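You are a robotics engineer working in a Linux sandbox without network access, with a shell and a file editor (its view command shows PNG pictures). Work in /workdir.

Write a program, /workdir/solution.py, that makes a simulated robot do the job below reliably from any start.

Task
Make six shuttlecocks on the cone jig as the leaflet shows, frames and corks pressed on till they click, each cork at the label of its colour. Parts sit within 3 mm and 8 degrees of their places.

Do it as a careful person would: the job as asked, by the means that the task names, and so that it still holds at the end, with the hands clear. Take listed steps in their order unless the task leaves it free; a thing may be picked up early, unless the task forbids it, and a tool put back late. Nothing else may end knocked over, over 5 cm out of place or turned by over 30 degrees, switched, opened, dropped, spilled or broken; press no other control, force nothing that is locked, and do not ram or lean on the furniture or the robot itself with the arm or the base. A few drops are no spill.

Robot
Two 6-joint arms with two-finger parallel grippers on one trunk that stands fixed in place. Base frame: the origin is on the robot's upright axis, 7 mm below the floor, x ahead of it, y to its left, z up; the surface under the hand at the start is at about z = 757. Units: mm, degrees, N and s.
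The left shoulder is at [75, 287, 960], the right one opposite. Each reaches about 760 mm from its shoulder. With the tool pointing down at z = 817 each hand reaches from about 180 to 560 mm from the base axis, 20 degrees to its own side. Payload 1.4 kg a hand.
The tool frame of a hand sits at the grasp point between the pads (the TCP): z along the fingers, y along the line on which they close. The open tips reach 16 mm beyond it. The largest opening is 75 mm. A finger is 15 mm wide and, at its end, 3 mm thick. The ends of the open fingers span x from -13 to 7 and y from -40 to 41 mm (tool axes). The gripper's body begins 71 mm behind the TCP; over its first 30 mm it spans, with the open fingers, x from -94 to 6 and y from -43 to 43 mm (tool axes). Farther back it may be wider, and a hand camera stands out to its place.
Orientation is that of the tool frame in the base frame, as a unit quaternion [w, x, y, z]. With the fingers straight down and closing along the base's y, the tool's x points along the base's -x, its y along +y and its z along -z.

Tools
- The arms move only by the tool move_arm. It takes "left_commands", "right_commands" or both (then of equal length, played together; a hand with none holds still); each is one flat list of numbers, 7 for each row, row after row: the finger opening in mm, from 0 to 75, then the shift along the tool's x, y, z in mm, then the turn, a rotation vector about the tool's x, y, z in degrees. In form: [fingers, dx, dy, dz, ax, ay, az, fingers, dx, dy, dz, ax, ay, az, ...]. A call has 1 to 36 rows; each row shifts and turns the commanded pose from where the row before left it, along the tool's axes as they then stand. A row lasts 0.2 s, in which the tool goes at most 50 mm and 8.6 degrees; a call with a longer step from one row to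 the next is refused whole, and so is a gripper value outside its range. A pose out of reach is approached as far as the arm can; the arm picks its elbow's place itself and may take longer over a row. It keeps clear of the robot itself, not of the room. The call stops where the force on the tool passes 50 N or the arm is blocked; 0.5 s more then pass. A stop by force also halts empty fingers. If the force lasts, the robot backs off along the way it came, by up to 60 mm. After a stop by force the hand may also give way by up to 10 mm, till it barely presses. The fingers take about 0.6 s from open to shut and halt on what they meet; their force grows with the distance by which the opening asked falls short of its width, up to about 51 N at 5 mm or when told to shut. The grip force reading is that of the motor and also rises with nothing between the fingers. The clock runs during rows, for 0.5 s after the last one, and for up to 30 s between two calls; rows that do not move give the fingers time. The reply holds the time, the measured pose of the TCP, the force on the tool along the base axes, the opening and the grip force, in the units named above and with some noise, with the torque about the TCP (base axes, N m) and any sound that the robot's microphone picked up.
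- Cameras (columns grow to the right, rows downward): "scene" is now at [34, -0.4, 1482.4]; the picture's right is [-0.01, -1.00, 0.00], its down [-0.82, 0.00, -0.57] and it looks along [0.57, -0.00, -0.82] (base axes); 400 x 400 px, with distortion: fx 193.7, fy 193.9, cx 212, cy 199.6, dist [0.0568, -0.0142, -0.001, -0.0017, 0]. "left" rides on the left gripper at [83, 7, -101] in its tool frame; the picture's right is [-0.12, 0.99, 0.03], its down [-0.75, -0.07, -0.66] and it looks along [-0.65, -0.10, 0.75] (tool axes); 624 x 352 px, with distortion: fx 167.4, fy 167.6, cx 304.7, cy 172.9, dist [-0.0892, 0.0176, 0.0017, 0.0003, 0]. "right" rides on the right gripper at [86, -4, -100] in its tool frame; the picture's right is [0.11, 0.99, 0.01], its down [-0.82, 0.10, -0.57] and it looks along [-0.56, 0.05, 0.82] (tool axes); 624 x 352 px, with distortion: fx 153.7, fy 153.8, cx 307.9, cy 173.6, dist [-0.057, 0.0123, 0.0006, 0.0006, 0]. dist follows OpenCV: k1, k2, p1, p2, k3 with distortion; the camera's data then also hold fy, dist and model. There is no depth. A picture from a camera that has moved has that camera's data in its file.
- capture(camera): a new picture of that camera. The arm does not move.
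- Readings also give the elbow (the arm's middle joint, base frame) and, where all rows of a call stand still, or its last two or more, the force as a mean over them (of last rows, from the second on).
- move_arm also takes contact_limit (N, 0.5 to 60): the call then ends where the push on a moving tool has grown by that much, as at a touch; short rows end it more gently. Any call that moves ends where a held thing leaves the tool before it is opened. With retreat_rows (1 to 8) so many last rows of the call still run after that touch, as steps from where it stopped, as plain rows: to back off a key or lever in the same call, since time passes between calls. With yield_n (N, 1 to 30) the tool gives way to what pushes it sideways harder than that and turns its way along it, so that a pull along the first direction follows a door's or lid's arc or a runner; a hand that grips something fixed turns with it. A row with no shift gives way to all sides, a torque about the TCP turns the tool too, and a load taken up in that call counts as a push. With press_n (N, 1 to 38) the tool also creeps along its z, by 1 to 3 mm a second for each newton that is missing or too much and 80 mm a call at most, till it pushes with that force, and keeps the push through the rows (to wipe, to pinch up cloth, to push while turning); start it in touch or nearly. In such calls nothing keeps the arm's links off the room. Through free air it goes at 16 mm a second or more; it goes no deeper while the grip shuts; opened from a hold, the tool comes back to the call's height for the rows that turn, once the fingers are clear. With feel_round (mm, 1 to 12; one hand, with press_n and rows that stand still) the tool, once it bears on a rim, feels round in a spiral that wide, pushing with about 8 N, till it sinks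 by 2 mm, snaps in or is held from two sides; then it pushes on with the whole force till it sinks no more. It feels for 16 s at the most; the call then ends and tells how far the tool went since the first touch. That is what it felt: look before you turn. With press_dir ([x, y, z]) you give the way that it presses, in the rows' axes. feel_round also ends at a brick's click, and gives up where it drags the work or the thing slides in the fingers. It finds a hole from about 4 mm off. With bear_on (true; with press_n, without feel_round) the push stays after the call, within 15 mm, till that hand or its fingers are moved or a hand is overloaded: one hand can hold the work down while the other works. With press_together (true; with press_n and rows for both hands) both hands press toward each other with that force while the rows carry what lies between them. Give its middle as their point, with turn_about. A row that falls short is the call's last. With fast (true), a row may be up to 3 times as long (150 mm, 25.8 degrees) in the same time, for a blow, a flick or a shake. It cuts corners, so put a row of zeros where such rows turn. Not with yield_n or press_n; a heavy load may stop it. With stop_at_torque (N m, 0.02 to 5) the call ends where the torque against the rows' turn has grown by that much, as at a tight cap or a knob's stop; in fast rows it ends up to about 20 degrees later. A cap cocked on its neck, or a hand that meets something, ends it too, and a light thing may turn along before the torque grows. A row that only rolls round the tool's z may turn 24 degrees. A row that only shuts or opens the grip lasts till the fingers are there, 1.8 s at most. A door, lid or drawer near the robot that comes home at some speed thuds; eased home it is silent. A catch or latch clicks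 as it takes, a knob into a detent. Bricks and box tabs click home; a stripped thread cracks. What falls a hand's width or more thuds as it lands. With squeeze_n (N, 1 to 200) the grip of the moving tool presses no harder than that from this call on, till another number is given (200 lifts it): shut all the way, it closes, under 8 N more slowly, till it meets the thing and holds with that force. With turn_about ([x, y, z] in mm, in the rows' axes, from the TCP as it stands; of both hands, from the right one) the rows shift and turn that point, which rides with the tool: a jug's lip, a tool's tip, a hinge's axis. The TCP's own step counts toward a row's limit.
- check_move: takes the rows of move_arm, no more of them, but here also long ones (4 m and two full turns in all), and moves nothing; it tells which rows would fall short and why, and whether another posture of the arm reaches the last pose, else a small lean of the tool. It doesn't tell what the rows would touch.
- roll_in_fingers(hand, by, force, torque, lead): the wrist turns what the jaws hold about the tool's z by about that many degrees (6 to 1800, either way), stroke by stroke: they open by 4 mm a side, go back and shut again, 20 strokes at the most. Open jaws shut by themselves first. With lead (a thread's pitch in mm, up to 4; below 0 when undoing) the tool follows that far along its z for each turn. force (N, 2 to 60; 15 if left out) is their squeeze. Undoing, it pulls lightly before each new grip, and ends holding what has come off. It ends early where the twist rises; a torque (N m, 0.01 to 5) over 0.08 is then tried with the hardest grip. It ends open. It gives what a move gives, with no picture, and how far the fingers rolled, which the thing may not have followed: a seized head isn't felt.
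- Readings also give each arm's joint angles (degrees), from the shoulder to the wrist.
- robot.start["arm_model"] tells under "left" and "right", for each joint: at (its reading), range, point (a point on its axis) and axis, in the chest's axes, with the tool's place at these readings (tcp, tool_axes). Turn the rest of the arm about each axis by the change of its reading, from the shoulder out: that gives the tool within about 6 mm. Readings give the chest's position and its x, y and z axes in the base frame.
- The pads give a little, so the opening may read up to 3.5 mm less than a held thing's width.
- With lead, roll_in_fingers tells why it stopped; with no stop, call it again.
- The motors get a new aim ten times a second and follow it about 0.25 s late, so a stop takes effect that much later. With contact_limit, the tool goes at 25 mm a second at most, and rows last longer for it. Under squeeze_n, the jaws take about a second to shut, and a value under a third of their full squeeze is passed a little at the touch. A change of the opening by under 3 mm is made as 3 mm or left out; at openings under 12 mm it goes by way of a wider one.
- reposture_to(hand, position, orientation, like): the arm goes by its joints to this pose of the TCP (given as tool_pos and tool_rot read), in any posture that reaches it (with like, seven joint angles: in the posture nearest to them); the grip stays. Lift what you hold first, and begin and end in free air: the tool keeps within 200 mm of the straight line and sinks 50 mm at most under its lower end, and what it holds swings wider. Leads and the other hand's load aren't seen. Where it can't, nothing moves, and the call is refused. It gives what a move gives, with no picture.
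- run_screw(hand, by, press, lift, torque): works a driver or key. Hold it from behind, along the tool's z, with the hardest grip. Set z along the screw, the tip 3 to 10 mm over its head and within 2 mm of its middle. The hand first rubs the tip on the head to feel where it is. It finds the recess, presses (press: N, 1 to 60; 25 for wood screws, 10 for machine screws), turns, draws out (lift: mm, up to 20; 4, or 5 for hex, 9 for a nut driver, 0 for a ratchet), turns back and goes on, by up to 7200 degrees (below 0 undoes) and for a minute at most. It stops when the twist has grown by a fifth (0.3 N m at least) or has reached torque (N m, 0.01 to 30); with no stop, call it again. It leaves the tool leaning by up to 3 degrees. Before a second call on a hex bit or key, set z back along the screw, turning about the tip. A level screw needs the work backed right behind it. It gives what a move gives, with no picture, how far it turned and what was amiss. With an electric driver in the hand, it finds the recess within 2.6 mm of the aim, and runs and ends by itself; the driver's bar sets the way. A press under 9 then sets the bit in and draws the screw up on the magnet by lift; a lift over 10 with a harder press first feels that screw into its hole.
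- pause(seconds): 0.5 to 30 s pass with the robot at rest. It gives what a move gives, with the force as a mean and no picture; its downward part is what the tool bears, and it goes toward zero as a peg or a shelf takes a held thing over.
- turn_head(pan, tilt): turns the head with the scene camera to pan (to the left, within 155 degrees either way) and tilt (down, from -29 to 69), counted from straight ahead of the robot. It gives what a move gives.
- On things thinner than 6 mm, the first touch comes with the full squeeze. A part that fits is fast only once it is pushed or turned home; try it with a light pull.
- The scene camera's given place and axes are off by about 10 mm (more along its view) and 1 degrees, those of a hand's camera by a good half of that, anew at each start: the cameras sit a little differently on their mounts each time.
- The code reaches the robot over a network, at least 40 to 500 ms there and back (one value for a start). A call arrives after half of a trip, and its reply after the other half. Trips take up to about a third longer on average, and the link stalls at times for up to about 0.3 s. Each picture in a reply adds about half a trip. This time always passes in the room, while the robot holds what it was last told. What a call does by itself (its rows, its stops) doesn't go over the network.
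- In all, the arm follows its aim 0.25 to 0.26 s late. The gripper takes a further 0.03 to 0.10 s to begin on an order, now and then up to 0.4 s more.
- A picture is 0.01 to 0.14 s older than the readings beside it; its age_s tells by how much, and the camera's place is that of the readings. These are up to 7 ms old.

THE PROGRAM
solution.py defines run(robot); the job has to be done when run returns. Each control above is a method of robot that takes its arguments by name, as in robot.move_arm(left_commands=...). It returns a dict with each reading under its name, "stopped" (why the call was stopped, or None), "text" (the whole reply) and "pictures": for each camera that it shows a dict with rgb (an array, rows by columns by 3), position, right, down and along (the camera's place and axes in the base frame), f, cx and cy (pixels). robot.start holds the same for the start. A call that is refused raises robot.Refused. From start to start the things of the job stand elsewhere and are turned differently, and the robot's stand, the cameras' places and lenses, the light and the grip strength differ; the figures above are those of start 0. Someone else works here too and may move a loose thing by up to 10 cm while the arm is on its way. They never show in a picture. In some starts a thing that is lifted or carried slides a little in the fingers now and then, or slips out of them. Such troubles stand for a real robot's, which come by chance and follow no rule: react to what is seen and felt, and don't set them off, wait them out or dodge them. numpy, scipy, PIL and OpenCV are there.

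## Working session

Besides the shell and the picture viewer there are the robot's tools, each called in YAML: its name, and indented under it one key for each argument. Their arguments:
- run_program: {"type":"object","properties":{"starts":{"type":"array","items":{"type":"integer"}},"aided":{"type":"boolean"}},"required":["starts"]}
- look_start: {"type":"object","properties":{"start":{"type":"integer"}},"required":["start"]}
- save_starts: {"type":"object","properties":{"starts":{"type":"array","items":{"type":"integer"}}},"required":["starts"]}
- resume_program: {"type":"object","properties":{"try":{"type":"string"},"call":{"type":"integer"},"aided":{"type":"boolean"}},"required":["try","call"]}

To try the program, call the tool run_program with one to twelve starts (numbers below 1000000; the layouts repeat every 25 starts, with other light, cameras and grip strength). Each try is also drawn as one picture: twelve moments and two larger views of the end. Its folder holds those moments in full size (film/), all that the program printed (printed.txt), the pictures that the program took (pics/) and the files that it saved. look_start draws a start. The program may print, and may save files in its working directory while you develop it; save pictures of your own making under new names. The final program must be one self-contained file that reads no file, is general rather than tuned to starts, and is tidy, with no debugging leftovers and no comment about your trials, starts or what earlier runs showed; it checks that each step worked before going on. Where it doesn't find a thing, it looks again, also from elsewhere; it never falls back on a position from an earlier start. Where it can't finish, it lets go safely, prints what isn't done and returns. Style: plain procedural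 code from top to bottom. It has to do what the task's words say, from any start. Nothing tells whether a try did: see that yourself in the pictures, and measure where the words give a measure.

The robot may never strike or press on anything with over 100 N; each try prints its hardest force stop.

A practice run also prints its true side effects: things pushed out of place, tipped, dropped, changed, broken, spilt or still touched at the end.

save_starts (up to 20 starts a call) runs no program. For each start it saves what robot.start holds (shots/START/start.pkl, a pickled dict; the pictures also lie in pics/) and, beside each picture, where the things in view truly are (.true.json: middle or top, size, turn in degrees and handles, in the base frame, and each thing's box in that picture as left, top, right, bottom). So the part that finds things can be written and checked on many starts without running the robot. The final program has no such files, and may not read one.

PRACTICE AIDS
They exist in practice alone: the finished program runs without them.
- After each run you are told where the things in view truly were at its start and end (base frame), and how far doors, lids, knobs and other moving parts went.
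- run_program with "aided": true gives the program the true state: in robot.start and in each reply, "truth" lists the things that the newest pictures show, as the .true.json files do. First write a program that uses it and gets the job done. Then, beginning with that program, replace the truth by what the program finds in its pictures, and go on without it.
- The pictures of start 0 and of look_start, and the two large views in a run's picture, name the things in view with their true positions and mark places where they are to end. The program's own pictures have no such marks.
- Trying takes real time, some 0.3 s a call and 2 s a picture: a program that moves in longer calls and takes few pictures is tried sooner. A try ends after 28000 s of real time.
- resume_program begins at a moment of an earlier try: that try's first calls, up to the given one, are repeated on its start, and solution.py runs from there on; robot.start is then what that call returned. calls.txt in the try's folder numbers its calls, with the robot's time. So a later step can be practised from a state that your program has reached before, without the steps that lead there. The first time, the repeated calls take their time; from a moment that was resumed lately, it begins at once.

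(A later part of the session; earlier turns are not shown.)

```bash
cd /workdir && cat src/p5*.py; cat t61.py
```

```text
# ---------------------------------------------------------------- overview from the head camera

def table_points(view, height):
    """For every pixel, the point at this height over the table that it shows."""
    eye, axes = camera_pose(S.x, view)
    ways = view.lens.rays @ axes.T
    return eye[:2] + ways[..., :2] * (height - eye[2]) / np.minimum(ways[..., 2:], -.01)


def sample(view, image, points):
    """The values that an image of this view has at points in the table frame."""
    eye, axes = camera_pose(S.x, view)
    u, v = np.moveaxis(pixel(view.lens, (points - eye) @ axes), -1, 0)
    return ndimage.map_coordinates(image.astype(np.float32), [v, u], order=1, mode='nearest')


def mesh(xs, ys, height):
    return np.stack(np.meshgrid(xs, ys, [height], indexing='ij'), -1)[:, :, 0]


def greenness_of(view):
    """How green each pixel is, from 0 for grey to 1 for the table, and the table's colour."""
    def green(rgb):
        return np.log(rgb[..., 1] ** 2 / rgb[..., 0] / rgb[..., 2])

    x, y = np.moveaxis(table_points(view, 0.), -1, 0)
    smooth = blur(view.rgb, .8) + 1
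    middle = smooth[(x > 280) & (x < 700) & (y > -550) & (y < 350)]
    colour, grey = np.median(middle, 0), np.percentile(green(middle), 12)
    return (green(smooth) - grey) / (green(colour) - grey), colour


def split_table(view):
    """Masks of the bare green table and of its whole top, and the table's colour."""
    greenness, colour = greenness_of(view)
    within = inland(table_points(view, 0.)).min(-1) > 4
    bare = within & (greenness > .55) & (blur(view.rgb[..., 1], .8) > .2 * colour[1])
    blobs, _ = ndimage.label(ndimage.binary_opening(bare, iterations=2))
    largest = blobs == np.argmax(np.bincount(blobs.ravel())[1:]) + 1
    top = np.zeros(bare.shape, np.uint8)
    cv2.fillConvexPoly(top, cv2.convexHull(cv2.findNonZero(largest.astype(np.uint8))), 1)
    return bare & (top > 0), top > 0, colour


def find_jig(view):
    """Enters the dark plate in the map; tells whether its cones and labels are seen there."""
    greenness, colour = greenness_of(view)
    dark = np.clip(1 - greenness, 0, 1) * (blur(view.rgb[..., 1], .8) < 1.2 * colour[1])
    grid = mesh(np.arange(150, 900, 4), np.arange(-480, 500, 4), PLATE_TOP)
    plan, options = sample(view, dark, grid), []
    for turn in np.radians(np.arange(-20, 21, 2)):
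        for scale in np.arange(.88, 1.15, .03):
            points = mesh(np.arange(-200, 201, 4), np.arange(-220, 221, 4), 0) @ rot([0, 0, turn]) / scale
            beyond = (np.abs(points[..., :2]) - PLATE_HALF).max(-1)
            model = np.float32(beyond < 0)
            _, score, _, (column, row) = cv2.minMaxLoc(cv2.matchTemplate(plan - .42, model, cv2.TM_CCORR))
            options.append((score, turn, scale, *grid[row + 50, column + 55, :2]))
    _, turn, scale, *middle = max(options)
    S.x[SCALE], S.x[JIG] = scale, np.r_[middle - rot([0, 0, turn])[:2, :2] @ PLATE_MIDDLE, turn]
    return sum(mark.found for mark in match_marks(view, free_pixels(view))) >= 6


def inland(points):
    """How far points lie inside the table's near edge and inside its left edge."""
    return (points[..., :2] - S.corner) @ S.table_axes * [1, -1]


def find_edges(view):
    """Notes the table's near left corner and the directions of its edges."""
    def edge(points, steps):
        profile = np.median(sample(view, greenness, middle + points), 1)
        fall = profile[:-4] - profile[4:]
        return fall.max(), steps[2 + np.argmax(fall)]

    greenness, middle, options = np.clip(greenness_of(view)[0], 0, 1.2), np.r_[S.x[JIG][:2], 0], []
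    nearer, leftward = np.arange(-120, -400, -3), np.arange(220, 560, 3)
    for turn in np.radians(np.arange(-14, 14.1, .5)):
        axes = rot([0, 0, turn])
        near = edge(mesh(nearer, np.arange(-520, 250, 12), 0) @ axes.T, nearer)
        left = edge(mesh(np.arange(-160, 280, 10), leftward, 0).swapaxes(0, 1) @ axes.T, leftward)
        options.append((near[0] + left[0], turn, near[1], left[1]))
    _, turn, *corner = max(options)
    S.table_axes = rot([0, 0, turn])[:2, :2]
    S.corner = middle[:2] + S.table_axes @ corner


def on_leaflet(along, height):
    return S.leaflet.foot + S.leaflet.axes @ [height * np.tan(LEAFLET_LEAN), along, height]


def find_leaflet(view, bare, pale):
    """Notes the foot line and the width of the standing leaflet."""
    blobs, count = ndimage.label(ndimage.binary_opening(ndimage.binary_fill_holes(pale), np.ones((3, 25))))
    sheet = blobs == np.argmax(np.bincount(blobs.ravel(), minlength=2)[1:]) + 1
    columns = np.flatnonzero(sheet.any(0))
    foot = table_points(view, 0.)[len(sheet) - 1 - np.argmax(sheet[::-1, columns], 0), columns]
    pairs = [(a, b) for a in foot[::4] for b in foot[::4] if a[1] - b[1] > 150]
    if not pairs:
        return
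    foot = foot[max((np.abs((foot - a) @ unit((b - a)[::-1] * [1, -1])) < 7 for a, b in pairs), key=np.sum)]
    slope = np.polyfit(foot[:, 1], foot[:, 0], 1)[0]
    S.leaflet = SimpleNamespace(foot=np.r_[foot.mean(0), 0], axes=rot([0, 0, -np.arctan(slope)]))
    steps, ends = np.arange(150, 270, 2), []
    for side in (1, -1):
        points = np.array([[on_leaflet(side * along, height) for height in range(6, 110, 4)] for along in steps])
        green = sample(view, bare, points).mean(1)
        ends.append(side * steps[np.argmin(np.cumsum(np.minimum(green, .6) - .15))])
    S.leaflet.foot, S.leaflet.half_width = on_leaflet(np.mean(ends), 0), (ends[0] - ends[1]) / 2


def find_surroundings(view):
    find_edges(view)
    bare, top, colour = split_table(view)
    find_leaflet(view, bare, top & ~bare & (blur(view.rgb[..., 0], .6) > 1.25 * colour[0]))


def whiteness(view):
    """How much paler than the bare table each pixel is; zero off the table and on the fixtures."""
    bare, top, colour = split_table(view)
    red = view.rgb[..., 0]
    ground = blur(red * bare, 5) / (blur(bare.astype(np.float32), 5) + 1e-3)
    ratio = colour[0] / colour[1]
    greyness = cv2.dilate(blur(red - ratio * view.rgb[..., 1], .8), disc_kernel(1)) / (1 - ratio)
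    pale = np.minimum(red - ground, 1.5 * greyness) / np.sqrt(np.maximum(ground, 10) * colour[0])
    free = cv2.erode(top.astype(np.uint8), disc_kernel(1))
    eye, axes = camera_pose(S.x, view)
    plate = [on_jig(S.x, np.r_[PLATE_MIDDLE + PLATE_HALF * [a, b], PLATE_TOP]) for a in (-1, 1) for b in (-1, 1)]
    hide(free, pixel(view.lens, (plate - eye) @ axes), 0)
    for mark in landmarks():
        if mark.seat:
            hide(free, outline(view.lens, mark.shape, (mark_places(S.x, [mark])[0] - eye) @ axes, axes.T), 1)
    for hand in HANDS:
        place, turn = tool_pose(hand)
        hide(free, pixel(view.lens, (place + hand_balls(hand, S.opening[hand])[:-4, :3] @ turn.T - eye) @ axes), 0)
    if S.leaflet:
        sheet = [on_leaflet(side * S.leaflet.half_width, height) for side in (-1, 1) for height in (0, 290)]
        hide(free, pixel(view.lens, (sheet - eye) @ axes), 1)
    return (np.maximum(pale, 0) * free).astype(np.float32)


def spot_parts(view, pale):
    """Explains the pale blobs of a picture as standing parts; gives (likeness, kind, place)."""
    eye, axes = camera_pose(S.x, view)
    pale, spotted = pale.copy(), []
    for _ in range(40):
        _, peak, _, uv = cv2.minMaxLoc(blur(pale, 2.5))
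        if peak < .12:
            break
        padded, options = cv2.copyMakeBorder(pale, 6, 6, 6, 6, cv2.BORDER_CONSTANT), []
        for kind in KINDS:
            shape = shape_of(kind)
            centre = (np.r_[on_level(view, uv, HEIGHT[kind] / 2)[:2], MARK[kind] * S.x[SCALE]] - eye) @ axes
            rows, columns = window(view.lens, outline(view.lens, shape, centre, axes.T), 3)
            model = template(draw(shape, view.lens.rays[rows, columns], centre, axes.T))
            area = padded[rows.start:rows.stop + 12, columns.start:columns.stop + 12]
            _, likeness, _, shift = cv2.minMaxLoc(cv2.matchTemplate(area, model, cv2.TM_CCOEFF_NORMED))
            gain = cv2.matchTemplate(area, model, cv2.TM_CCORR)[shift[1], shift[0]] / length(model)
            shift = np.array(shift) - 6
            place = on_level(view, pixel(view.lens, centre) + shift, MARK[kind] * S.x[SCALE])
            options.append((gain * likeness, likeness, kind, place, outline(view.lens, shape, centre, axes.T) + shift))
        _, likeness, kind, place, pixels = max(options, key=lambda option: option[0])
        spotted.append((likeness, kind, place))
        hide(pale, pixels, 1)
        cv2.circle(pale, uv, 2, 0, -1)
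    return sorted(spotted, key=lambda spot: -spot[0])


# offline survey of saved sequences
exec(open('/workdir/load.py').read())
import sys
def say(*a): pass
np.set_printoptions(precision=0)
def V(D,k):
    c,d,r=D['seq'][k]; S.robot.d=d; S.reply=r; return capture(c)
if __name__=='__main__':
  ims=[]
  for s in sys.argv[1:] or sorted(int(f[5:-4]) for f in glob.glob('ds/sv*')):
    D=pickle.load(open(f'ds/sv{s}.pkl','rb')); begin(Replay(D['start'])); v=V(D,0); ok=find_jig(v)
    n=sum(m.found for m in match_marks(v,free_pixels(v))); err=(S.x-np.r_[D['x'][:65],S.x[65:]])[:5]*[100,0,1,1,57]
    if abs(D['x'][4])<.5: S.x[:65]=D['x'][:65]
    else: observe(v); err*=0
    find_surroundings(v); sp=spot_parts(v,whiteness(v))
    print(s,n,err[[0,2,3,4]],S.corner,'%.1f'%np.degrees(S.table_axes[1,0]),[sum(q[1]==k and q[0]>.55 for q in sp) for k in KINDS],S.leaflet and round(S.leaflet.half_width),end=' | ')
    eye,ax=camera_pose(S.x,v); im=v.rgb[...,::-1].astype(np.uint8).copy()
    pts=np.array([np.r_[S.corner+S.table_axes@q,0] for q in ([600,0],[0,0],[0,-1100])]); cv2.polylines(im,[(pixel(v.lens,(pts-eye)@ax)*8).astype(np.int32)],False,(0,0,255),1,8,3)
    ims.append(im[160:290,50:240])
  cv2.imwrite('v/a.png',grid(ims,7))
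```

```bash
cd /workdir && cat src/p6*.py src/p7*.py
```

```text
# ---------------------------------------------------------------- moving

def command(hand, aims, step=40., **options):
    """Leads the commanded pose through aims in the base frame; tells whether it got there."""
    rows = []
    place, axes = S.aim[hand]
    for goal, goal_axes in aims:
        count = int(max(length(goal - place) / step, np.degrees(length(turn_of(axes.T @ goal_axes))) / 8)) + 1
        for left in range(count, 0, -1):
            shift = np.round((goal - place) @ axes / left, 1)  # the robot rounds rows like this
            turn = np.round(np.degrees(turn_of(axes.T @ goal_axes)) / left, 2)
            rows.append([S.opening[hand], *shift, *turn])
            place, axes = place + axes @ shift, axes @ rot(np.radians(turn))
    S.aim[hand] = place, axes
    for first in range(0, len(rows), 36):
        numbers = np.ravel(rows[first:first + 36]).tolist()
        try:
            S.reply = S.robot.move_arm(**{hand + '_commands': numbers}, **options)
        except S.robot.Refused:
            S.reply = dict(S.reply, stopped='refused', text='')
        S.clicks += any(sound in S.reply['text'].partition('heard')[2] for sound in ('snap', 'click'))
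        if S.reply['stopped'] or 'out of reach' in S.reply['text']:
            S.aim[hand] = read_pose(hand, S.reply)
            return False
    return True


def shiver(hand, q, count=14):
    """A dying shake about the joint angles q, which takes the friction's slack out of the joints."""
    return [forward(hand, q + SHIVER * (-1) ** i * share) for i, share in enumerate(np.linspace(1, 0, count))]


def move(hand, *poses, step=40., fine=False):
    """Moves through poses in the table frame, in free air; tells whether nothing held it back."""
    aims = [as_read(hand, *pose) for pose in poses]
    arrived = command(hand, aims + (shiver(hand, inverse(hand, *aims[-1])[0]) if fine else aims[-1:]), step)
    if fine:
        (place, axes), (read_place, read_axes) = S.aim[hand], read_pose(hand, S.reply)
        if length(read_place - place) > 9:
            say('HELD BACK', read_place - place)
            return False
        gain = np.clip(length(read_place - place) / 8, .4, 1)
        S.aim[hand] = place + gain * (read_place - place), rot(gain * turn_of(read_axes @ axes.T)) @ axes
    return arrived


def glide(hand, way):
    """Aims that shift the tool on a straight line, each joint led by what its friction holds back."""
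    place, axes = S.aim[hand]
    shares = np.linspace(0, 1, int(length(way) / 2.5) + 2)
    angles = np.array([inverse(hand, place + share * way, axes)[0] for share in shares])
    lead = FRICTION * np.tanh((angles[1] - angles[0]) / np.radians(.05))
    return [forward(hand, q + lead) for q in angles[1:]]


def strain(hand, q, point, force):
    """How far each soft joint has to be commanded past q to exert a force at a point of the tool."""
    place, axes = forward(hand, q)
    return force @ jacobian(hand, q, place + axes @ point)[:3] / STIFFNESS


def touch_down(hand, pose, point):
    """Lowers the tool toward a pose till a point of it rests lightly on what is there."""
    q = joints_for(hand, *pose)[0]
    command(hand, glide(hand, forward(hand, q)[0] - S.aim[hand][0]) + shiver(hand, q + strain(hand, q, point, -1.1 * UP), 10))


def set_opening(hand, opening, **options):
    S.opening[hand] = float(opening)
    command(hand, [S.aim[hand]] * 3, **options)


def shut(hand, squeeze):
    """Closes the fingers gently, and only then squeezes."""
    for force in (10., squeeze):
        set_opening(hand, 0., squeeze_n=force)


# ---------------------------------------------------------------- planning

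def raised(pose, height):
    return pose[0] + height * UP, pose[1]


def tilt_of(axes):
    return np.degrees(np.arctan2(-axes[2, 0], -axes[2, 2]))


def yaw_of(axes):
    return np.degrees(np.arctan2(-axes[0, 1], axes[1, 1]))


def stack_top(seat):
    if not seat.level:
        return PLATE_TOP + MARK['cone']
    return SEATED[KINDS[seat.level - 1]] + HEIGHT[KINDS[seat.level - 1]]


def posts(ignore=()):
    """What stands on the table and the jig, as rows of x, y, foot radius, top radius, height."""
    rows = [[*S.x[part.spot], RADIUS[part.kind], max(.62 * RADIUS[part.kind], 11.), HEIGHT[part.kind]]
            for part in S.parts if not any(part is other for other in ignore)]
    rows += [[*seat_place(S.x, seat, 0.)[:2], 35., 18., stack_top(seat)] for seat in S.seats
             if not any(seat is other for other in ignore)]
    rows += [[*place[:2], 35., 30., 60.] for place in S.strays]
    return np.array(rows) * np.r_[1, 1, [S.x[SCALE]] * 3]


def room_around(points, ignore=()):
    """How far points are from the parts, the jig, the leaflet, the wall and the robot's deck."""
    x, y, z = points.T
    px, py, foot, top, height = posts(ignore).T[..., None]
    beside = np.hypot(x - px, y - py) - foot + (foot - top) * np.clip(z / height, 0, 1)
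    gaps = [np.hypot(np.maximum(beside, 0), np.maximum(z - height, 0)).min(0)]
    on_plate = (points - on_jig(S.x, np.r_[PLATE_MIDDLE, 0])) @ rot([0, 0, S.x[JIG][2]])
    gaps.append((np.abs(on_plate) - np.r_[PLATE_HALF, PLATE_TOP] * S.x[SCALE]).max(1))
    gaps.append(np.polyval(S.wall, x) + 25 - y)
    gaps.append(np.maximum(x - 160, z - 100))
    if S.leaflet:
        behind, along, _ = ((points - S.leaflet.foot) @ S.leaflet.axes).T
        gaps.append(np.max([z * np.sin(LEAFLET_LEAN) - behind * np.cos(LEAFLET_LEAN), behind - 220,
                            np.abs(along) - S.leaflet.half_width], 0) - 4)
    return np.min(gaps, 0)


def camera_ball(hand):
    place, axes = mount_of(hand, S.x[ARM[hand]][MOUNT])
    return np.r_[place - 6 * axes[:, 2], 12.]


def hand_balls(hand, opening):
    """Balls that stand for the gripper and its camera: x, y, z in the tool frame, and radius."""
    finger = [(0, 1.5, 12, 2), (3, 4, -12, 4), (-28, 2, -12, 3), (-50, 3, -39, 3), (-4, 15, -52, 10)]
    body = [(x, 43, z, 2) for x in (-94, -44, 6) for z in (-71, -110, -160)]
    half = np.vstack([np.add(finger, [0, opening / 2, 0, 0]), body])
    camera = camera_ball(hand)
    return np.vstack([half, half * [1, -1, 1, 1], [(6, 0, -71, 2), (45, 0, -120, 12)],
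                      camera + np.outer([-8, 0, 8], [0, 1, 0, 0])])


def clearance(hand, pose, opening, ignore=()):
    balls = hand_balls(hand, opening)
    return (room_around(pose[0] + balls[:, :3] @ pose[1].T, ignore) - balls[:, 3]).min()


def grip_pose(hand, kind, foot, tilt, yaw):
    """The tool's pose for holding an upright part; higher if the camera would meet the table."""
    axes = tool_axes(yaw, tilt)
    ahead = np.interp(tilt, [0, 10, 20, 32, 45, 55], [7, 5, 3, 1.5, .3, -.5]) - (kind == 'frame')
    tips = foot + TIP_HEIGHT[kind] * S.x[SCALE] * UP - ahead * rot([0, 0, np.radians(yaw)])[:, 0]
    pose = tips - axes @ TIP_CORNER, axes
    return raised(pose, np.clip(-camera_height(hand, pose), 0, TIP_RISE[kind] * S.x[SCALE]))


def camera_height(hand, pose):
    ball = camera_ball(hand)
    return pose[0][2] + pose[1][2] @ ball[:3] - ball[3]


def best_yaw(hand, kind, foot, tilt, ignore):
    """The cost and the yaw of the best way to hold a part here with this tilt."""
    best = np.inf, 0.
    for swing in (0, 15, -15, 30, -30, 50, -50, 70, -70):
        cost = abs(swing) * (.03 + tilt / 300)
        if cost >= best[0]:
            break
        yaw = bearing(hand, foot) + swing
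        pose = grip_pose(hand, kind, foot, tilt, yaw)
        spare = min(spare_reach(hand, *raised(pose, height)) for height in (0, 20))
        if spare < 2:
            if spare > -100 and not swing:
                break
            continue
        room = clearance(hand, pose, OPEN_WIDTH[kind] * S.x[SCALE], ignore)
        if room > 4 and camera_height(hand, pose) > -4:
            best = min(best, (cost + .7 * max(16 - room, 0) + .5 * max(16 - spare, 0), yaw))
    return best


def ways_to(kind, foot, ignore, most_tilt=90.):
    """For each hand and tilt that can hold a part here: the cost and the yaw."""
    ways = {}
    for hand in HANDS:
        distance = length((foot - shoulder(hand))[:2])
        for tilt in TILTS:
            if tilt <= most_tilt and distance < 520 + 4.5 * tilt:
                cost, yaw = best_yaw(hand, kind, foot, tilt, ignore)
                if cost < np.inf:
                    ways[hand, tilt] = cost + (tilt - 14) ** 2 / 60, yaw
    return ways


def ways_to_part(part):
    return ways_to(part.kind, part_place(S.x, part), [part])


def ways_to_seat(seat):
    kind = KINDS[seat.level]
    ways = ways_to(kind, seat_place(S.x, seat, SEATED[kind]), [seat], 52.)
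    least = min((tilt for _, tilt in ways), default=0)
    return {key: way for key, way in ways.items() if key[1] <= max(32, least + 4)}


def suits(part, seat):
    return part.kind != 'cork' or colour_of(part.hue) == colour_of(S.label_hues[seat.column])


def choose(parts, seats):
    """Shares the parts out to the seats; gives the first part, its seat, and the ways to both."""
    if not parts:
        return None
    picks, drops = [ways_to_part(part) for part in parts], [ways_to_seat(seat) for seat in seats]
    costs = np.full((len(parts), len(seats)), 1e4)
    for i, j in np.ndindex(costs.shape):
        if suits(parts[i], seats[j]):
            direct = [picks[i][key][0] + drops[j][key][0] for key in picks[i] if key in drops[j]]
            costs[i, j] = min(direct + [60. if picks[i] else 300.]) + 100 * (parts[i].failures + seats[j].failures)
    i, j = min(zip(*linear_sum_assignment(costs)), key=lambda pair: costs[pair] - seats[pair[1]].row)
    return (parts[i], seats[j], picks[i], drops[j]) if costs[i, j] < 1e4 else None


def free_spot(hand, tilt, part, taker):
    """A bare place where this hand can set a part down and the taker can get it easily."""
    grid = np.array([[x, y, 5.] for x in range(260, 620, 20) for y in range(-420, 361, 20)
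                     if cv2.pointPolygonTest(S.table_edge, (x, y), True) > RADIUS[part.kind] + 35])
    room = room_around(grid, [part]) - RADIUS[part.kind]
    awkward = sum(np.maximum(np.abs(np.linalg.norm((grid - shoulder(who))[:, :2], axis=1) - 400) - 70, 0)
                  for who in (hand, taker))
    costs = awkward / 8 + np.maximum(60 - room, 0) / 4 + np.linalg.norm(grid[:, :2] - S.x[part.spot], axis=1) / 60
    options = []
    for index in [index for index in np.argsort(costs) if room[index] > 15][:120]:
        if options and costs[index] > min(options)[0]:
            break
        foot = grid[index] * [1, 1, 0]
        cost, yaw = best_yaw(hand, part.kind, foot, tilt, [part])
        cost += min(best_yaw(taker, part.kind, foot, lean, [part])[0] for lean in (20, 32))
        options.append((costs[index] + cost, index, yaw))
    cost, index, yaw = min(options, default=(np.inf, 0, 0))
    return (grid[index] * [1, 1, 0], yaw) if cost < np.inf else None


def aloft(hand, place, yaw, tilt):
    """A pose over a place, high enough to pass over everything and leaning as its reach needs."""
    for lean in np.arange(tilt, tilt + 45, 3):
        axes = tool_axes(yaw, lean)
        below = max(18., -camera_height(hand, (np.zeros(3), axes)), -axes[2] @ S.held.foot if S.held else 0)
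        pose = np.r_[place[:2], max(place[2], posts()[:, 4].max() + below + 30)], axes
        if spare_reach(hand, *pose) > 4:
            return pose
        if lean > max(tilt, 30):
            place = place + 10 * unit(np.r_[(shoulder(hand) - place)[:2], 0])
    return pose


def viewpoints(place):
    """Hands and poses from which a place can be seen well, the nearest hand first."""
    poses = [(hand, aloft(hand, place, bearing(hand, place) + swing, tilt))
             for hand in sorted(HANDS, key=lambda hand: length((place - shoulder(hand))[:2]))
             for swing, tilt in ((0, 24), (25, 34), (-25, 44))]
    return [(hand, pose) for hand, pose in poses
            if spare_reach(hand, *pose) > 4 and clearance(hand, pose, 75.) > 12 and length((pose[0] - place)[:2]) < 60]


def route(hand, goal):
    """Poses that lead up, over everything and round the leaflet, and down to the goal."""
    def polar(pose):
        swing = bearing(hand, pose[0])
        return np.array([length((pose[0] - shoulder(hand))[:2]), swing, pose[0][2],
                         (yaw_of(pose[1]) - swing + 180) % 360 - 180, tilt_of(pose[1])])

    start, end = polar(tool_pose(hand)), polar(goal)
    count = int(max(np.abs(end - start) / [35, 4, 35, 6, 6])) + 2
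    poses = []
    for index, (radius, swing, height, yaw, tilt) in enumerate(np.linspace(start, end, count)):
        for back in range(0, 200 if 0 < index < count - 1 else 1, 15):
            place = shoulder(hand) * [1, 1, 0] + rot([0, 0, np.radians(swing)]) @ [radius - back, 0, height]
            pose = aloft(hand, place, swing + yaw, tilt)
            if clearance(hand, pose, 60.) > 12 or radius - back < 350:
                break
        poses.append(pose)
    return poses + [goal]
```

```bash
cd /workdir && cat src/p8*.py
```

```text
# ---------------------------------------------------------------- looking around

def rest_pose(hand):
    *place, tilt = OUTLOOKS[S.outlook][2][hand]
    return np.array(place, float), tool_axes(bearing(hand, np.array(place)), tilt)


def off_by(hand, pose):
    return tool_pose(hand)[0] - pose[0]


def travel(hand, goal, fine=True):
    """Takes a hand over the table to a pose, with the other one out of its way."""
    if S.busy != hand:
        park()
    S.busy = hand
    poses = route(hand, goal)
    move(hand, poses[0], step=25.)
    if length(off_by(hand, poses[0])) > 12 and not move(hand, poses[0], fine=True):
        S.aim[hand] = read_pose(hand, S.reply)
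    return move(hand, *poses, fine=fine)


def park():
    if S.busy:
        travel(S.busy, rest_pose(S.busy), fine=False)
        S.busy = None


def look(hand):
    """Takes a picture with a hand's camera and brings the map and the held part up to date."""
    view = capture(hand)
    free = free_pixels(view)
    if S.held:
        follow_held(view, free)
    return observe(view, free)


def held_in_camera(hand):
    """The held part's shape, and its centre and axes in the frame of the hand's camera."""
    held, (place, axes) = S.held, mount_of(hand, S.x[ARM[hand]][MOUNT])
    mark = held.foot + MARK[held.part.kind] * S.x[SCALE] * held.axes[:, 2]
    return shape_of(held.part.kind), (mark - place) @ axes, axes.T @ held.axes


def follow_held(view, free):
    """Notes how far the held part has slid along the fingers, and masks it in the picture."""
    held, outward = S.held, mount_of(view.camera, S.x[ARM[view.camera]][MOUNT])[1][2]
    slide = max(np.arange(-3, 10, .25), key=lambda slide: (
        likeness_to(held.imprint, view, (held.slid + slide) * outward) - max(.02 * slide, -.08 * slide)))
    if abs(slide) > .6:
        say('SLID', slide)
        held.slid += slide
        held.foot[2] += slide
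    hide(free, outline(view.lens, *held_in_camera(view.camera)))


def measure_held(hand):
    """Corrects the place of a part that has just been gripped, and notes how it looks there."""
    view, held = capture(hand), S.held
    shape, centre, axes = held_in_camera(hand)
    match = fit(view, free_pixels(view), shape, centre, axes, 2)
    clear = held.part.kind == 'cork' or unit(centre) @ axes[:, 2] < -.17
    if clear and match and match.score > .15 and length(match.centre - centre) < 3:
        spread = axes @ np.diag([1., .5, .3]) ** 2 @ axes.T
        noise = .2 ** 2 * np.eye(3) + np.outer(centre, centre)
        change = spread @ np.linalg.solve(spread + noise, match.centre - centre)
        held.foot += mount_of(hand, S.x[ARM[hand]][MOUNT])[1] @ change
        say('  held', match.score, change @ axes)
    else:
        say('HELD UNFIT', match and match.score, match and (match.centre - centre) @ axes)
    held.imprint = take_imprint(view, *held_in_camera(hand))


def take_outlook(number):
    """Turns the head and moves both waiting hands as one of the outlooks says."""
    park()
    S.outlook = number % len(OUTLOOKS)
    for hand in HANDS:
        move(hand, rest_pose(hand))
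    S.reply = S.robot.turn_head(pan=OUTLOOKS[S.outlook][0], tilt=OUTLOOKS[S.outlook][1])


def overview():
    """Brings the list of loose parts up to date with the head camera, both arms out of its view."""
    def near(place, others):
        return any(length((place - other)[:2]) < 14 for other in others)

    park()
    view = capture('scene')
    observe(view)
    spots = [(kind, place) for likeness, kind, place in spot_parts(view, whiteness(view))
             if likeness > .55 and 170 < place[0] < 860 and place[1] > -700]
    S.parts = [part for part in S.parts if near(part_place(S.x, part), [place for _, place in spots])]
    S.strays = [stray for stray in S.strays if near(stray, [place for _, place in spots])]
    for kind, place in spots:
        if len(S.parts) < MOST_PARTS and not near(place, [part_place(S.x, part) for part in S.parts] + S.strays):
            enter(SimpleNamespace(kind=kind, hue=np.zeros(3), failures=0), place, 30.)
    observe(view)
    say('overview', [sum(part.kind == kind for part in S.parts) for kind in KINDS], len(S.strays))
    S.stale = False


def survey():
    """Maps the table from the head, then from each hand, which also measures the arms' errors."""
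    for number in range(len(OUTLOOKS)):
        take_outlook(number)
        view = capture('scene')
        if find_jig(view):
            break
    else:
        return False
    find_surroundings(view)
    overview()
    for hand in HANDS:
        views, S.busy = [], hand
        for x, y, z, tilt, swing in ((400, 250, 210, 10, -15), (420, 100, 170, 10, 0),
                                     (330, 150, 130, 20, 25), (430, 300, 130, 5, -20)):
            place = np.array([x, y * SIDE[hand], z], float)
            move(hand, (place, tool_axes(bearing(hand, place) + swing * SIDE[hand], tilt)))
            views.append(capture(hand))
        S.x[ARM[hand]][MOUNT] = find_mount(hand, views)
        for hand_view in views:
            observe(hand_view)
        park()
    find_surroundings(view)
    overview()
    return True


def visit(hand, part, tilt, yaw):
    """Brings the open hand over a part and looks at it; tells whether it stands there."""
    S.opening[hand] = OPEN_WIDTH['crown'] * S.x[SCALE]
    pose = grip_pose(hand, part.kind, part_place(S.x, part), tilt, yaw)
    height = max(35., 75 - pose[0][2], HEIGHT[part.kind] + 45 - camera_height(hand, pose))
    back = rot([0, 0, np.radians(bearing(hand, pose[0]))])[:, 0] * (spare_reach(hand, *raised(pose, height)) < 5)
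    travel(hand, (pose[0] + height * UP - 12 * back, pose[1]))
    view = capture(hand)
    S.P[part.spot, part.spot] += 4 * np.eye(2)
    observe(view)
    if identify(view, part):
        part.misses, part.known = 0, True
        return True
    say('NOT THERE', part.kind, S.x[part.spot])
    forget(part)
    S.strays.append(part_place(S.x, part))
    S.stale = True
    return False


def inspect(part):
    """Has a close look at a part whose kind, colour or place is in doubt."""
    picks = ways_to_part(part)
    part.misses, part.known = 0, True
    if picks:
        hand, tilt = min(picks, key=picks.get)
        if visit(hand, part, tilt, picks[hand, tilt][1]):
            look(hand)


def check_seats(seats):
    """Makes sure of what is on these cones, with further looks where a picture leaves a doubt."""
    view = capture(S.busy or 'left')
    observe(view)
    for seat in seats:
        levels = [level_seen(view, seat)]
        for hand, pose in viewpoints(seat_place(S.x, seat, 0.))[:2]:
            if levels[-1] != seat.level:
                S.opening[hand] = 75.
                travel(hand, pose)
                view = capture(hand)
                observe(view)
                levels.append(level_seen(view, seat))
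        seat.seen = levels[-1]
        say('  seen' if len(seats) > 1 and seat.seen == seat.level or levels == [seat.level] else 'SEEN', seat.row, seat.column, seat.level, levels)
        if seat.seen is not None and seat.seen < seat.level:
            seat.level, seat.failures, S.stale = seat.seen, seat.failures + 1, True


# ---------------------------------------------------------------- handling the parts

def holding(hand):
    return S.reply[hand + '_opening'] > .6 * S.held.width


def straddle(hand, part, tilt, yaw):
    """Lowers the open fingers on both sides of a part; tells whether they got there."""
    def grip():
        return grip_pose(hand, part.kind, part_place(S.x, part), tilt, yaw)

    for _ in range(4):
        arrived = move(hand, raised(grip(), 20. if part.kind == 'cork' else 13.), step=10., fine=True)
        look(hand)
        if not arrived or part.misses > 1:
            return False
        if not part.misses and length(off_by(hand, grip())[:2]) < 1.5:
            break
    if part.kind != 'crown' and camera_height(hand, grip()) > 1:
        touch_down(hand, grip(), TIP_CORNER)
    else:
        command(hand, glide(hand, as_read(hand, *grip())[0] - S.aim[hand][0]) + [as_read(hand, *grip())])
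        for _ in range(3):
            if abs(off_by(hand, grip())[2]) > 1:
                move(hand, grip(), fine=True)
    say('pick', part.kind, hand, tilt, part_place(S.x, part)[:2], 'off', off_by(hand, grip()))
    return off_by(hand, grip())[2] < 3


def pick(hand, part, tilt, yaw):
    """Grips a standing part and lifts it a little; tells whether the hand has it."""
    kind, scale, colour = part.kind, S.x[SCALE], colour_of(part.hue)
    if not visit(hand, part, tilt, yaw) or (part.kind, colour_of(part.hue)) != (kind, colour):
        return False
    S.opening[hand], above = OPEN_WIDTH[kind] * scale, tool_pose(hand)
    around = straddle(hand, part, tilt, yaw) and colour_of(part.hue) == colour
    place, axes = tool_pose(hand)
    if around:
        shut(hand, SQUEEZE[kind])
    width = S.reply[hand + '_opening']
    if abs(width - GRIP_WIDTH[kind] * scale) > 2.5:
        say('BAD WIDTH', width, around)
        set_opening(hand, max(OPEN_WIDTH[kind] * scale, min(width + 8, 75.)))
        move(hand, above, step=10.)
        loosen(part.spot, 5.)
        part.failures += 1
        return False
    forget(part)
    S.held = SimpleNamespace(part=part, width=width, foot=(part_place(S.x, part) - place) @ axes * [1, 0, 1],
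                             slid=0., axes=axes.T @ rot([0, 0, np.radians(yaw_of(axes))]))
    measure_held(hand)
    move(hand, raised((place, axes), 25.), step=10.)
    return True


def carry_pose(foot, yaw):
    """The tool's pose that has the held part upright with its foot at a place."""
    axes = rot([0, 0, np.radians(yaw)]) @ S.held.axes.T
    return foot - axes @ S.held.foot, axes


def let_go(hand):
    """Opens the hand and rises straight off the part."""
    kind, S.held = S.held.part.kind, None
    set_opening(hand, max(OPEN_WIDTH[kind], 36.) * S.x[SCALE])
    pose = tool_pose(hand)
    move(hand, raised(pose, 18.), aloft(hand, pose[0] + 35 * UP, yaw_of(pose[1]), tilt_of(pose[1])), step=12.)


def lose_held(hand):
    say('LOST', S.held.part.kind, S.reply['stopped'])
    S.stale = True
    let_go(hand)


def set_down(hand, foot, yaw):
    """Stands the held part on the table."""
    part = S.held.part
    travel(hand, carry_pose(foot + 25 * UP, yaw))
    if not holding(hand):
        return lose_held(hand)
    look(hand)
    move(hand, carry_pose(foot + 9 * UP, yaw), step=10., fine=True)
    touch_down(hand, carry_pose(foot - UP, yaw), S.held.foot)
    place, axes = tool_pose(hand)
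    enter(part, place + axes @ S.held.foot, 3.)
    let_go(hand)
    look(hand)
    S.stale = S.stale or part.misses > 0
    say('set down', foot, not part.misses)


def home_pose(seat, yaw):
    return carry_pose(seat_place(S.x, seat, SEATED[S.held.part.kind]), yaw)


def peck(hand, seat, yaw, aside):
    """Lowers the held part lightly onto its seat; gives its height over where it belongs."""
    perched = PERCHED[S.held.part.kind] * S.x[SCALE]
    look(hand)
    for _ in range(3):
        place, axes = home_pose(seat, yaw)
        move(hand, (place + aside + (perched + 4.5) * UP, axes), step=8., fine=True)
        look(hand)
        if length((off_by(hand, home_pose(seat, yaw)) - aside)[:2]) < .9:
            break
    place, axes = home_pose(seat, yaw)
    say('  hover', off_by(hand, (place, axes)) @ rot([0, 0, np.radians(yaw)]))
    touch_down(hand, (place + aside + (perched - 2) * UP, axes), S.held.foot)
    return off_by(hand, (place, axes))[2] / S.x[SCALE]


def press(hand):
    """Pushes the held part straight down, harder and harder; tells whether it clicked."""
    q, start = read_joints(hand, S.reply), tool_pose(hand)
    down = strain(hand, q, S.held.foot, -UP)
    outward = strain(hand, q, S.held.foot, rot([0, 0, q[0]])[:, 0])
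    for force in PRESS_FORCES:
        lean = max(force * down[3] - WRIST_STRAIN, 0) / -outward[3]
        pushed = command(hand, [forward(hand, q + force * down + lean * outward)] * 3, step=12.)
        if not pushed or S.clicks > 0 or length(off_by(hand, start)) > 7 + .6 * force:
            break
    say('  press', force, S.clicks > 0, off_by(hand, start), S.reply.get(hand + '_mean force'), lean, S.reply['stopped'])
    if pushed:
        command(hand, [forward(hand, q + share * (force * down + lean * outward)) for share in (.75, .5, .25, 0, 0)])
    return S.clicks > 0


def insert(hand, seat, yaw):
    """Tries places around a seat till the held part sinks in, and presses it home."""
    kind, heights, presses = S.held.part.kind, [], 0
    travel(hand, raised(home_pose(seat, yaw), 44. if kind == 'crown' else 24.))
    S.clicks = 0
    for ahead, left in PECKS:
        if presses == 3 or not holding(hand):
            break
        heights.append(peck(hand, seat, yaw, rot([0, 0, np.radians(yaw)]) @ [ahead, left, 0]))
        say('  peck', len(heights) - 1, off_by(hand, home_pose(seat, yaw)) @ rot([0, 0, np.radians(yaw)]) / S.x[SCALE])
        limit = max(ENTERED[kind] + .25 * len(heights[1:4]), min(max(heights) - 2.4, PERCHED[kind]))
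        if holding(hand) and (S.clicks or heights[-1] < limit):
            if kind == 'crown' or press(hand):
                return True
            presses += 1
            move(hand, raised(home_pose(seat, yaw), 16.), step=8., fine=True)
    return False


def fit_part(hand, seat, yaw):
    """Puts the held part on a seat, or else back on the table."""
    part = S.held.part
    if insert(hand, seat, yaw):
        seat.level += 1
        let_go(hand)
        say('fitted', part.kind, seat.row, seat.column)
        check_seats([seat])
    elif holding(hand):
        seat.failures += 1
        set_down(hand, *(free_spot(hand, tilt_of(tool_pose(hand)[1]), part, hand) or (part_place(S.x, part), yaw)))
    else:
        lose_held(hand)


def relay(part, picks, taker):
    """Moves a part to a place from which the taker can fit it."""
    for hand, tilt in sorted(picks, key=picks.get)[:4]:
        spot = free_spot(hand, tilt, part, taker)
        if spot:
            if pick(hand, part, tilt, picks[hand, tilt][1]):
                set_down(hand, *spot)
            return
    part.failures += 1


def in_doubt(part):
    """Whether a part has to be looked at closely before any plan is made with it."""
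    level = KINDS.index(part.kind)
    surplus = sum(other.kind == part.kind for other in S.parts) > sum(seat.level <= level for seat in S.seats)
    return part.misses > 4 or not part.known and (surplus or part.kind == 'cork' and not colour_of(part.hue))


def bring(part, seat, picks, drops):
    """Fits a part if one grip serves for taking and fitting it; else prepares the way for that."""
    direct = {key: picks[key][0] + drops[key][0] for key in picks if key in drops}
    neighbours = [other for other in S.parts if 0 < length(S.x[other.spot] - S.x[part.spot]) < 130]
    if direct:
        hand, tilt = min(direct, key=direct.get)
        if pick(hand, part, tilt, picks[hand, tilt][1]):
            fit_part(hand, seat, drops[hand, tilt][1])
    elif not drops:
        seat.failures += 1
    elif picks:
        relay(part, picks, min(drops, key=drops.get)[0])
    else:
        say('NO WAY', part.kind, S.x[part.spot])
        part.failures += 1
        if neighbours:
            nearest = min(neighbours, key=lambda other: length(S.x[other.spot] - S.x[part.spot]))
            relay(nearest, ways_to_part(nearest), min(drops, key=drops.get)[0])


def fit_all(kind):
    """Does one step of the leaflet: fits a part of this kind on every cone that is ready for it."""
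    searches = 0
    for _ in range(60):
        seats = [seat for seat in S.seats if seat.level == KINDS.index(kind) and seat.failures < 3]
        if not seats:
            break
        if S.stale or any(part.misses > 4 for part in S.parts):
            say('OVERVIEW', S.stale, [(part.kind, part.misses, S.x[part.spot]) for part in S.parts if part.misses > 4])
            overview()
        doubtful = [part for part in S.parts if in_doubt(part)]
        unknown = [part for part in S.parts if not part.known]
        choice = None if doubtful else choose([part for part in S.parts if part.kind == kind and part.failures < 4], seats)
        if choice:
            bring(*choice)
        elif doubtful or unknown and searches:
            part = max(doubtful or unknown, key=lambda part: part.misses - part.sightings)
            say('INSPECT', part.kind, S.x[part.spot], part.misses, len(doubtful))
            inspect(part)
        elif searches < len(OUTLOOKS):
            say('SEARCH', kind)
            searches, S.strays, S.stale = searches + 1, [], True
            take_outlook(S.outlook + 1)
        else:
            break


def report():
    for seat in S.seats:
        cone = 'the %s cone at the %s label' % ('far' if seat.row > 0 else 'near', colour_of(S.label_hues[seat.column]))
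        if seat.level < len(KINDS):
            print('Not done: %s lacks its %s.' % (cone, ', '.join(KINDS[seat.level:])))
        elif seat.seen != seat.level:
            print('Not sure: no upright cork is to be seen on %s.' % cone)


def run(robot):
    begin(robot)
    if not survey():
        print('Not done: the cone jig was not found.')
        return
    for _ in range(2):
        for kind in KINDS:
            fit_all(kind)
        check_seats(S.seats)
        if all(seat.level == len(KINDS) for seat in S.seats):
            break
    park()
    report()
```

```bash
cd /workdir && cat dev.py xr.py b.sh load.py ed.py nn.sh all.sh t59.py; python3 t61.py
```

```text
# ---------------------------------------------------------------- development harness
import pickle, traceback, time
np.set_printoptions(suppress=True, linewidth=200, precision=1)
class Rec:
    def __init__(s, robot):
        s.robot, s.start, s.Refused, s.log, s.truth = robot, robot.start, robot.Refused, [], None
        s.note('start', {}, robot.start)
    def note(s, name, kw, r):
        d = dict(r); d['pictures'] = {c: {k: v for k, v in p.items() if k != 'rgb'} for c, p in (r.get('pictures') or {}).items()}
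        if r.get('truth'): s.truth = r['truth']
        s.log.append((name, kw, d))
        if r.get('stopped'): say('STOP', r['stopped'][:70])
        if name == 'move_arm' and 'out of reach' in r['text']: say('REACH')
        heard = r.get('text', '').partition('heard')[2][:30].split('\n')[0]
        if heard and 'snap' not in heard: say('HEARD', heard)
    def __getattr__(s, name):
        def call(**kw):
            try: r = getattr(s.robot, name)(**kw)
            except s.Refused as e: say('REFUSED', str(e)[:100]); raise
            s.note(name, kw, r); return r
        return call
NOTES, SNAPS = [], {}
def say(*a):
    NOTES.append('[%d] ' % (len(S.robot.log) - 1) + ' '.join('%.2f' % v if isinstance(v, (float, np.floating)) else str(v) for v in a))
_capture = capture
def capture(camera):
    view = _capture(camera)
    SNAPS[len(S.robot.log) - 1] = pickle.dumps({k: v for k, v in vars(S).items() if k not in ('robot', 'lens')})
    return view
def harness(main):
    def run(robot):
        rec = Rec(robot); t0 = time.time()
        try: main(rec)
        except Exception: NOTES.append(traceback.format_exc()); print(NOTES[-1][-600:])
        say('END', time.time() - t0, time.process_time())
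        pickle.dump(rec.log, open('log.pkl', 'wb')); pickle.dump(SNAPS, open('snaps.pkl', 'wb')); open('notes.txt', 'w').write('\n'.join(NOTES) + '\n')
    return run
run = harness(run)
#!/bin/bash
cd /workdir; cat src/p*.py dev.py "$@" > solution.py; python3 -c "import solution"
import os; os.environ["OMP_NUM_THREADS"]=os.environ["OPENBLAS_NUM_THREADS"]="1"
import glob
for _f in sorted(glob.glob('/workdir/src/p*.py')): exec(compile(open(_f).read(),_f,'exec'))
from geo import log, shots, save, grid, start
np.set_printoptions(suppress=True,linewidth=200)
KIND={'feather crown':'crown','nylon frame':'frame'}
class Replay:
    def __init__(s,d): s.start=d
    def capture(s,camera): return s.d
def view_of(d):
    S.robot.d=d; S.reply=d; return capture(list(d['pictures'])[0])
import pickle
def rlog(name): return pickle.load(open(glob.glob(f'/workdir/runs/{name}/log.pkl')[0],'rb'))
def commands(L,h):
    p,R=read_pose(h,L[0][2]); out=[]
    for i,(n,kw,d) in enumerate(L):
        if n=='move_arm' and h+'_commands' in kw:
            for r in np.reshape(kw[h+'_commands'],(-1,7)): p=p+R@r[1:4].round(1); R=R@rot(np.radians(r[4:].round(2)))
            out.append((i,p,R,d))
    return out
def plot(series,w=300,hh=130,title='',ylim=None):
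    im=np.full((hh,w,3),255,np.uint8); A=np.concatenate([np.asarray(s,float) for s in series]); lo,hi=ylim or (A.min(),A.max()+1e-9)
    Y=lambda v:int(hh-5-(v-lo)/(hi-lo)*(hh-10))
    cv2.line(im,(0,Y(0)),(w,Y(0)),(200,200,200))
    for s,c in zip(series,[(200,0,0),(0,0,220),(0,150,0),(0,0,0),(200,120,0),(150,0,150)]):
        pts=np.array([[int(3+i*(w-6)/max(len(s)-1,1)),Y(v)] for i,v in enumerate(s)],np.int32); cv2.polylines(im,[pts],False,c,1,cv2.LINE_AA)
        for p in pts: cv2.circle(im,tuple(map(int,p)),1,c,-1)
    cv2.putText(im,'%s %.2f..%.2f'%(title,lo,hi),(3,10),0,.35,(0,0,0)); cv2.rectangle(im,(0,0),(w-1,hh-1),(0,0,0)); return im
import os
def picfiles(name,L=None):
    D=os.path.dirname(glob.glob(f'/workdir/runs/{name}/log.pkl')[0]); L=L or rlog(name)
    fs=sorted([f for f in glob.glob(D+'/pics/*.png') if '/000_' not in f],key=lambda f:int(f.split('/')[-1].split('_')[0]))
    idx=[i for i,(n,kw,d) in enumerate(L) if n=='capture']
    assert len(idx)==len(fs),(len(idx),len(fs))
    return dict(zip(idx,fs))
def jac(h,q):
    p,R=forward(h,q); return np.array([np.r_[(forward(h,q+d)[0]-p)/1000,turn_of(forward(h,q+d)[1]@R.T)]*1e5 for d in np.eye(6)*1e-5]).T
_C={}
def restore(name,idx):
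    """sets S as it was before the picture idx was observed; gives the view"""
    if name not in _C:
        _C.clear(); D=os.path.dirname(glob.glob(f'/workdir/runs/{name}/log.pkl')[0]); L=rlog(name); _C[name]=L,picfiles(name,L),pickle.load(open(D+'/snaps.pkl','rb')); S.lens={}
    L,P,SN=_C[name]
    if idx is None: return sorted(SN)
    vars(S).update(pickle.loads(SN[idx])); keep=S.reply
    d=dict(L[idx][2]); c=L[idx][1]['camera']; d['pictures']={c:dict(d['pictures'][c],rgb=cv2.imread(P[idx])[...,::-1])}
    S.robot=Replay(L[0][2]); S.robot.d=d
    S.reply=next(L[j][2] for j in range(idx,-1,-1) if L[j][0]!='capture'); v=capture(c); S.reply=keep; return v
cv2.setNumThreads(1)
_restore=restore
def restore(name,idx):
    v=_restore(name,idx)
    if idx is not None:
        S.parts=[p for p in S.parts if getattr(p,'state','standing')=='standing']
        for p in S.parts: p.sightings=getattr(p,'sightings',0)
        if isinstance(S.leaflet,tuple): S.leaflet=None
        S.strays=getattr(S,'strays',[])
    return v
def sub(f,a,b):
    f=__import__('glob').glob('/workdir/src/'+f+'*')[0] if f[0]=='p' else f
    s=open(f).read(); assert s.count(a)==1,(f,s.count(a),a); open(f,'w').write(s.replace(a,b))
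def cut(f,a,b,new):
    import glob; f=glob.glob('/workdir/src/'+f+'*')[0]; s=open(f).read(); i=s.index(a); j=s.index(b,i) if b else len(s); open(f,'w').write(s[:i]+new+s[j:])
#!/bin/bash
# unusual notes only
/workdir/n.sh $1 | sed "s/[][,()']//g; s/  */ /g" | grep -vE '^[0-9]+ (peck 0|seen|END|overview 6 6 6 0|hover|held|fitted|pick|press [0-9.]+ True|set down.*True)' | cut -c1-${2:-130}
#!/bin/bash
for d in /workdir/runs/$1_*; do n=$(basename $d); echo "== $n $(cat $d/printed.txt)"; /workdir/nn.sh $n ${2:-70} | paste -sd';' | sed 's/  */ /g'; done
exec(open('/workdir/tr.py').read().split("if __name__")[0])
print({t['name'] for _,_,d in rlog('023_start146') for t in d.get('truth',[])})
out={}
for D in sorted(glob.glob('runs/0*/snaps.pkl')):
    n=D.split('/')[1]; s=n.split('start')[1]
    if int(n[:3])<16 or int(n[:3]) in (18,19): continue
    L,SN=load_run(n); I=[i for i in sorted(SN) if L[i][1]['camera']=='scene']; P=picfiles(n,L)
    seq=[]
    for i in [i for i in sorted(SN) if i<=I[2]]:
        d=dict(L[i][2]); c=L[i][1]['camera']; d['pictures']={c:dict(d['pictures'][c],rgb=cv2.imread(P[i])[...,::-1])}
        seq.append((c,d,next(L[j][2] for j in range(i,-1,-1) if L[j][0]!='capture')))
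    pickle.dump(dict(start=L[0][2],seq=seq,x=pickle.loads(SN[max(SN)])['x'],name=n),open(f'ds/sv{s}.pkl','wb'))
0 9 [ 0.  0.  0. -0.] [198. 455.] -0.5 [6, 6, 6] 209 | 1 9 [ 2.  4.  1. -1.] [ 84. 368.] 11.4 [6, 6, 5] 228 | 2 9 [0. 0. 0. 0.] [265. 445.] -1.0 [6, 6, 6] 214 | 3 9 [ -4. -13.  -5.  -1.] [119. 391.] 8.5 [6, 7, 6] 213 | 4 9 [-0.  0.  0.  0.] [262. 502.] -2.0 [6, 7, 7] 207 | 5 9 [ 4.  9.  5. -1.] [319. 418.] -2.5 [6, 6, 6] 210 | 7 9 [0. 0. 0. 0.] [264. 488.] -1.5 [6, 6, 6] 217 | 8 9 [ -0.  16. -24.  -1.] [283. 422.] -6.5 [6, 6, 6] 209 | 9 9 [ 0.  4.  1. -1.] [165. 387.] 3.0 [6, 6, 6] 227 | 10 9 [-0. 14. 10. -1.] [104. 326.] 13.9 [6, 6, 6] 196 | 11 9 [ 0. -6.  8. -2.] [233. 482.] 2.0 [6, 5, 7] 212 | 12 9 [ -5. -13.  -3.  -2.] [203. 442.] -1.5 [6, 6, 8] 219 | 13 9 [-1. 13. -8. -1.] [239. 544.] -4.0 [6, 6, 6] 202 | 14 9 [ 4. 22.  3. -3.] [261. 505.] -0.5 [6, 5, 7] 216 | 15 9 [-0. -1.  8. -3.] [245. 456.] 3.5 [6, 5, 7] 217 | 16 9 [-0.  5.  5. -0.] [304. 434.] -3.5 [6, 6, 6] 206 | 17 9 [ 1. -1. -7.  0.] [326. 479.] -5.5 [6, 6, 6] 205 | 18 9 [ 4. 12. 22. -2.] [352. 514.] -8.5 [6, 6, 6] 207 | 19 9 [ 4.  3. 13.  1.] [329. 580.] -8.5 [5, 6, 6] 200 | 23 9 [ 2. -0.  5. -1.] [212. 493.] 5.5 [6, 6, 6] 205 | 103 9 [ 2. -6.  8. -3.] [120. 392.] 7.0 [6, 6, 6] 212 | 110 9 [ 0. -0. -2. -1.] [283. 437.] -4.5 [6, 7, 6] 197 | 111 9 [ 0.  8.  0. -2.] [237. 480.] 2.5 [6, 5, 7] 211 | 125 9 [ 1.  0. -2. -3.] [130. 400.] 7.0 [6, 6, 6] 205 | 126 9 [ 2.  9.  7. -0.] [ 59. 341.] 13.9 [6, 6, 5] 229 | 127 9 [ 1. 10. 10. -0.] [272. 456.] -2.0 [6, 6, 6] 213 | 129 9 [ 3.  7. -3. -1.] [186. 444.] 6.0 [6, 5, 7] 210 | 130 9 [ -2. -10.  -9.  -3.] [319. 415.] -2.5 [6, 6, 6] 210 | 131 9 [-1.  2. -1. -2.] [126. 395.] 8.0 [6, 6, 6] 202 | 132 9 [ 2. 10.  1. -2.] [255. 471.] -1.5 [6, 6, 6] 216 | 133 9 [ 0.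 -0.  0. -0.] [258. 438.] -6.5 [6, 6, 6] 213 | 141 9 [-3. -5. -4.  0.] [306. 438.] -4.0 [6, 6, 6] 206 | 145 9 [-1. -6.  2. -3.] [330. 469.] -4.5 [6, 6, 6] 212 | 146 9 [ 3. 12. -1. -1.] [116. 393.] 6.5 [5, 6, 8] 220 | 147 9 [  3.  32. -14.  -2.] [292. 463.] -4.0 [6, 6, 5] 206 | 
```

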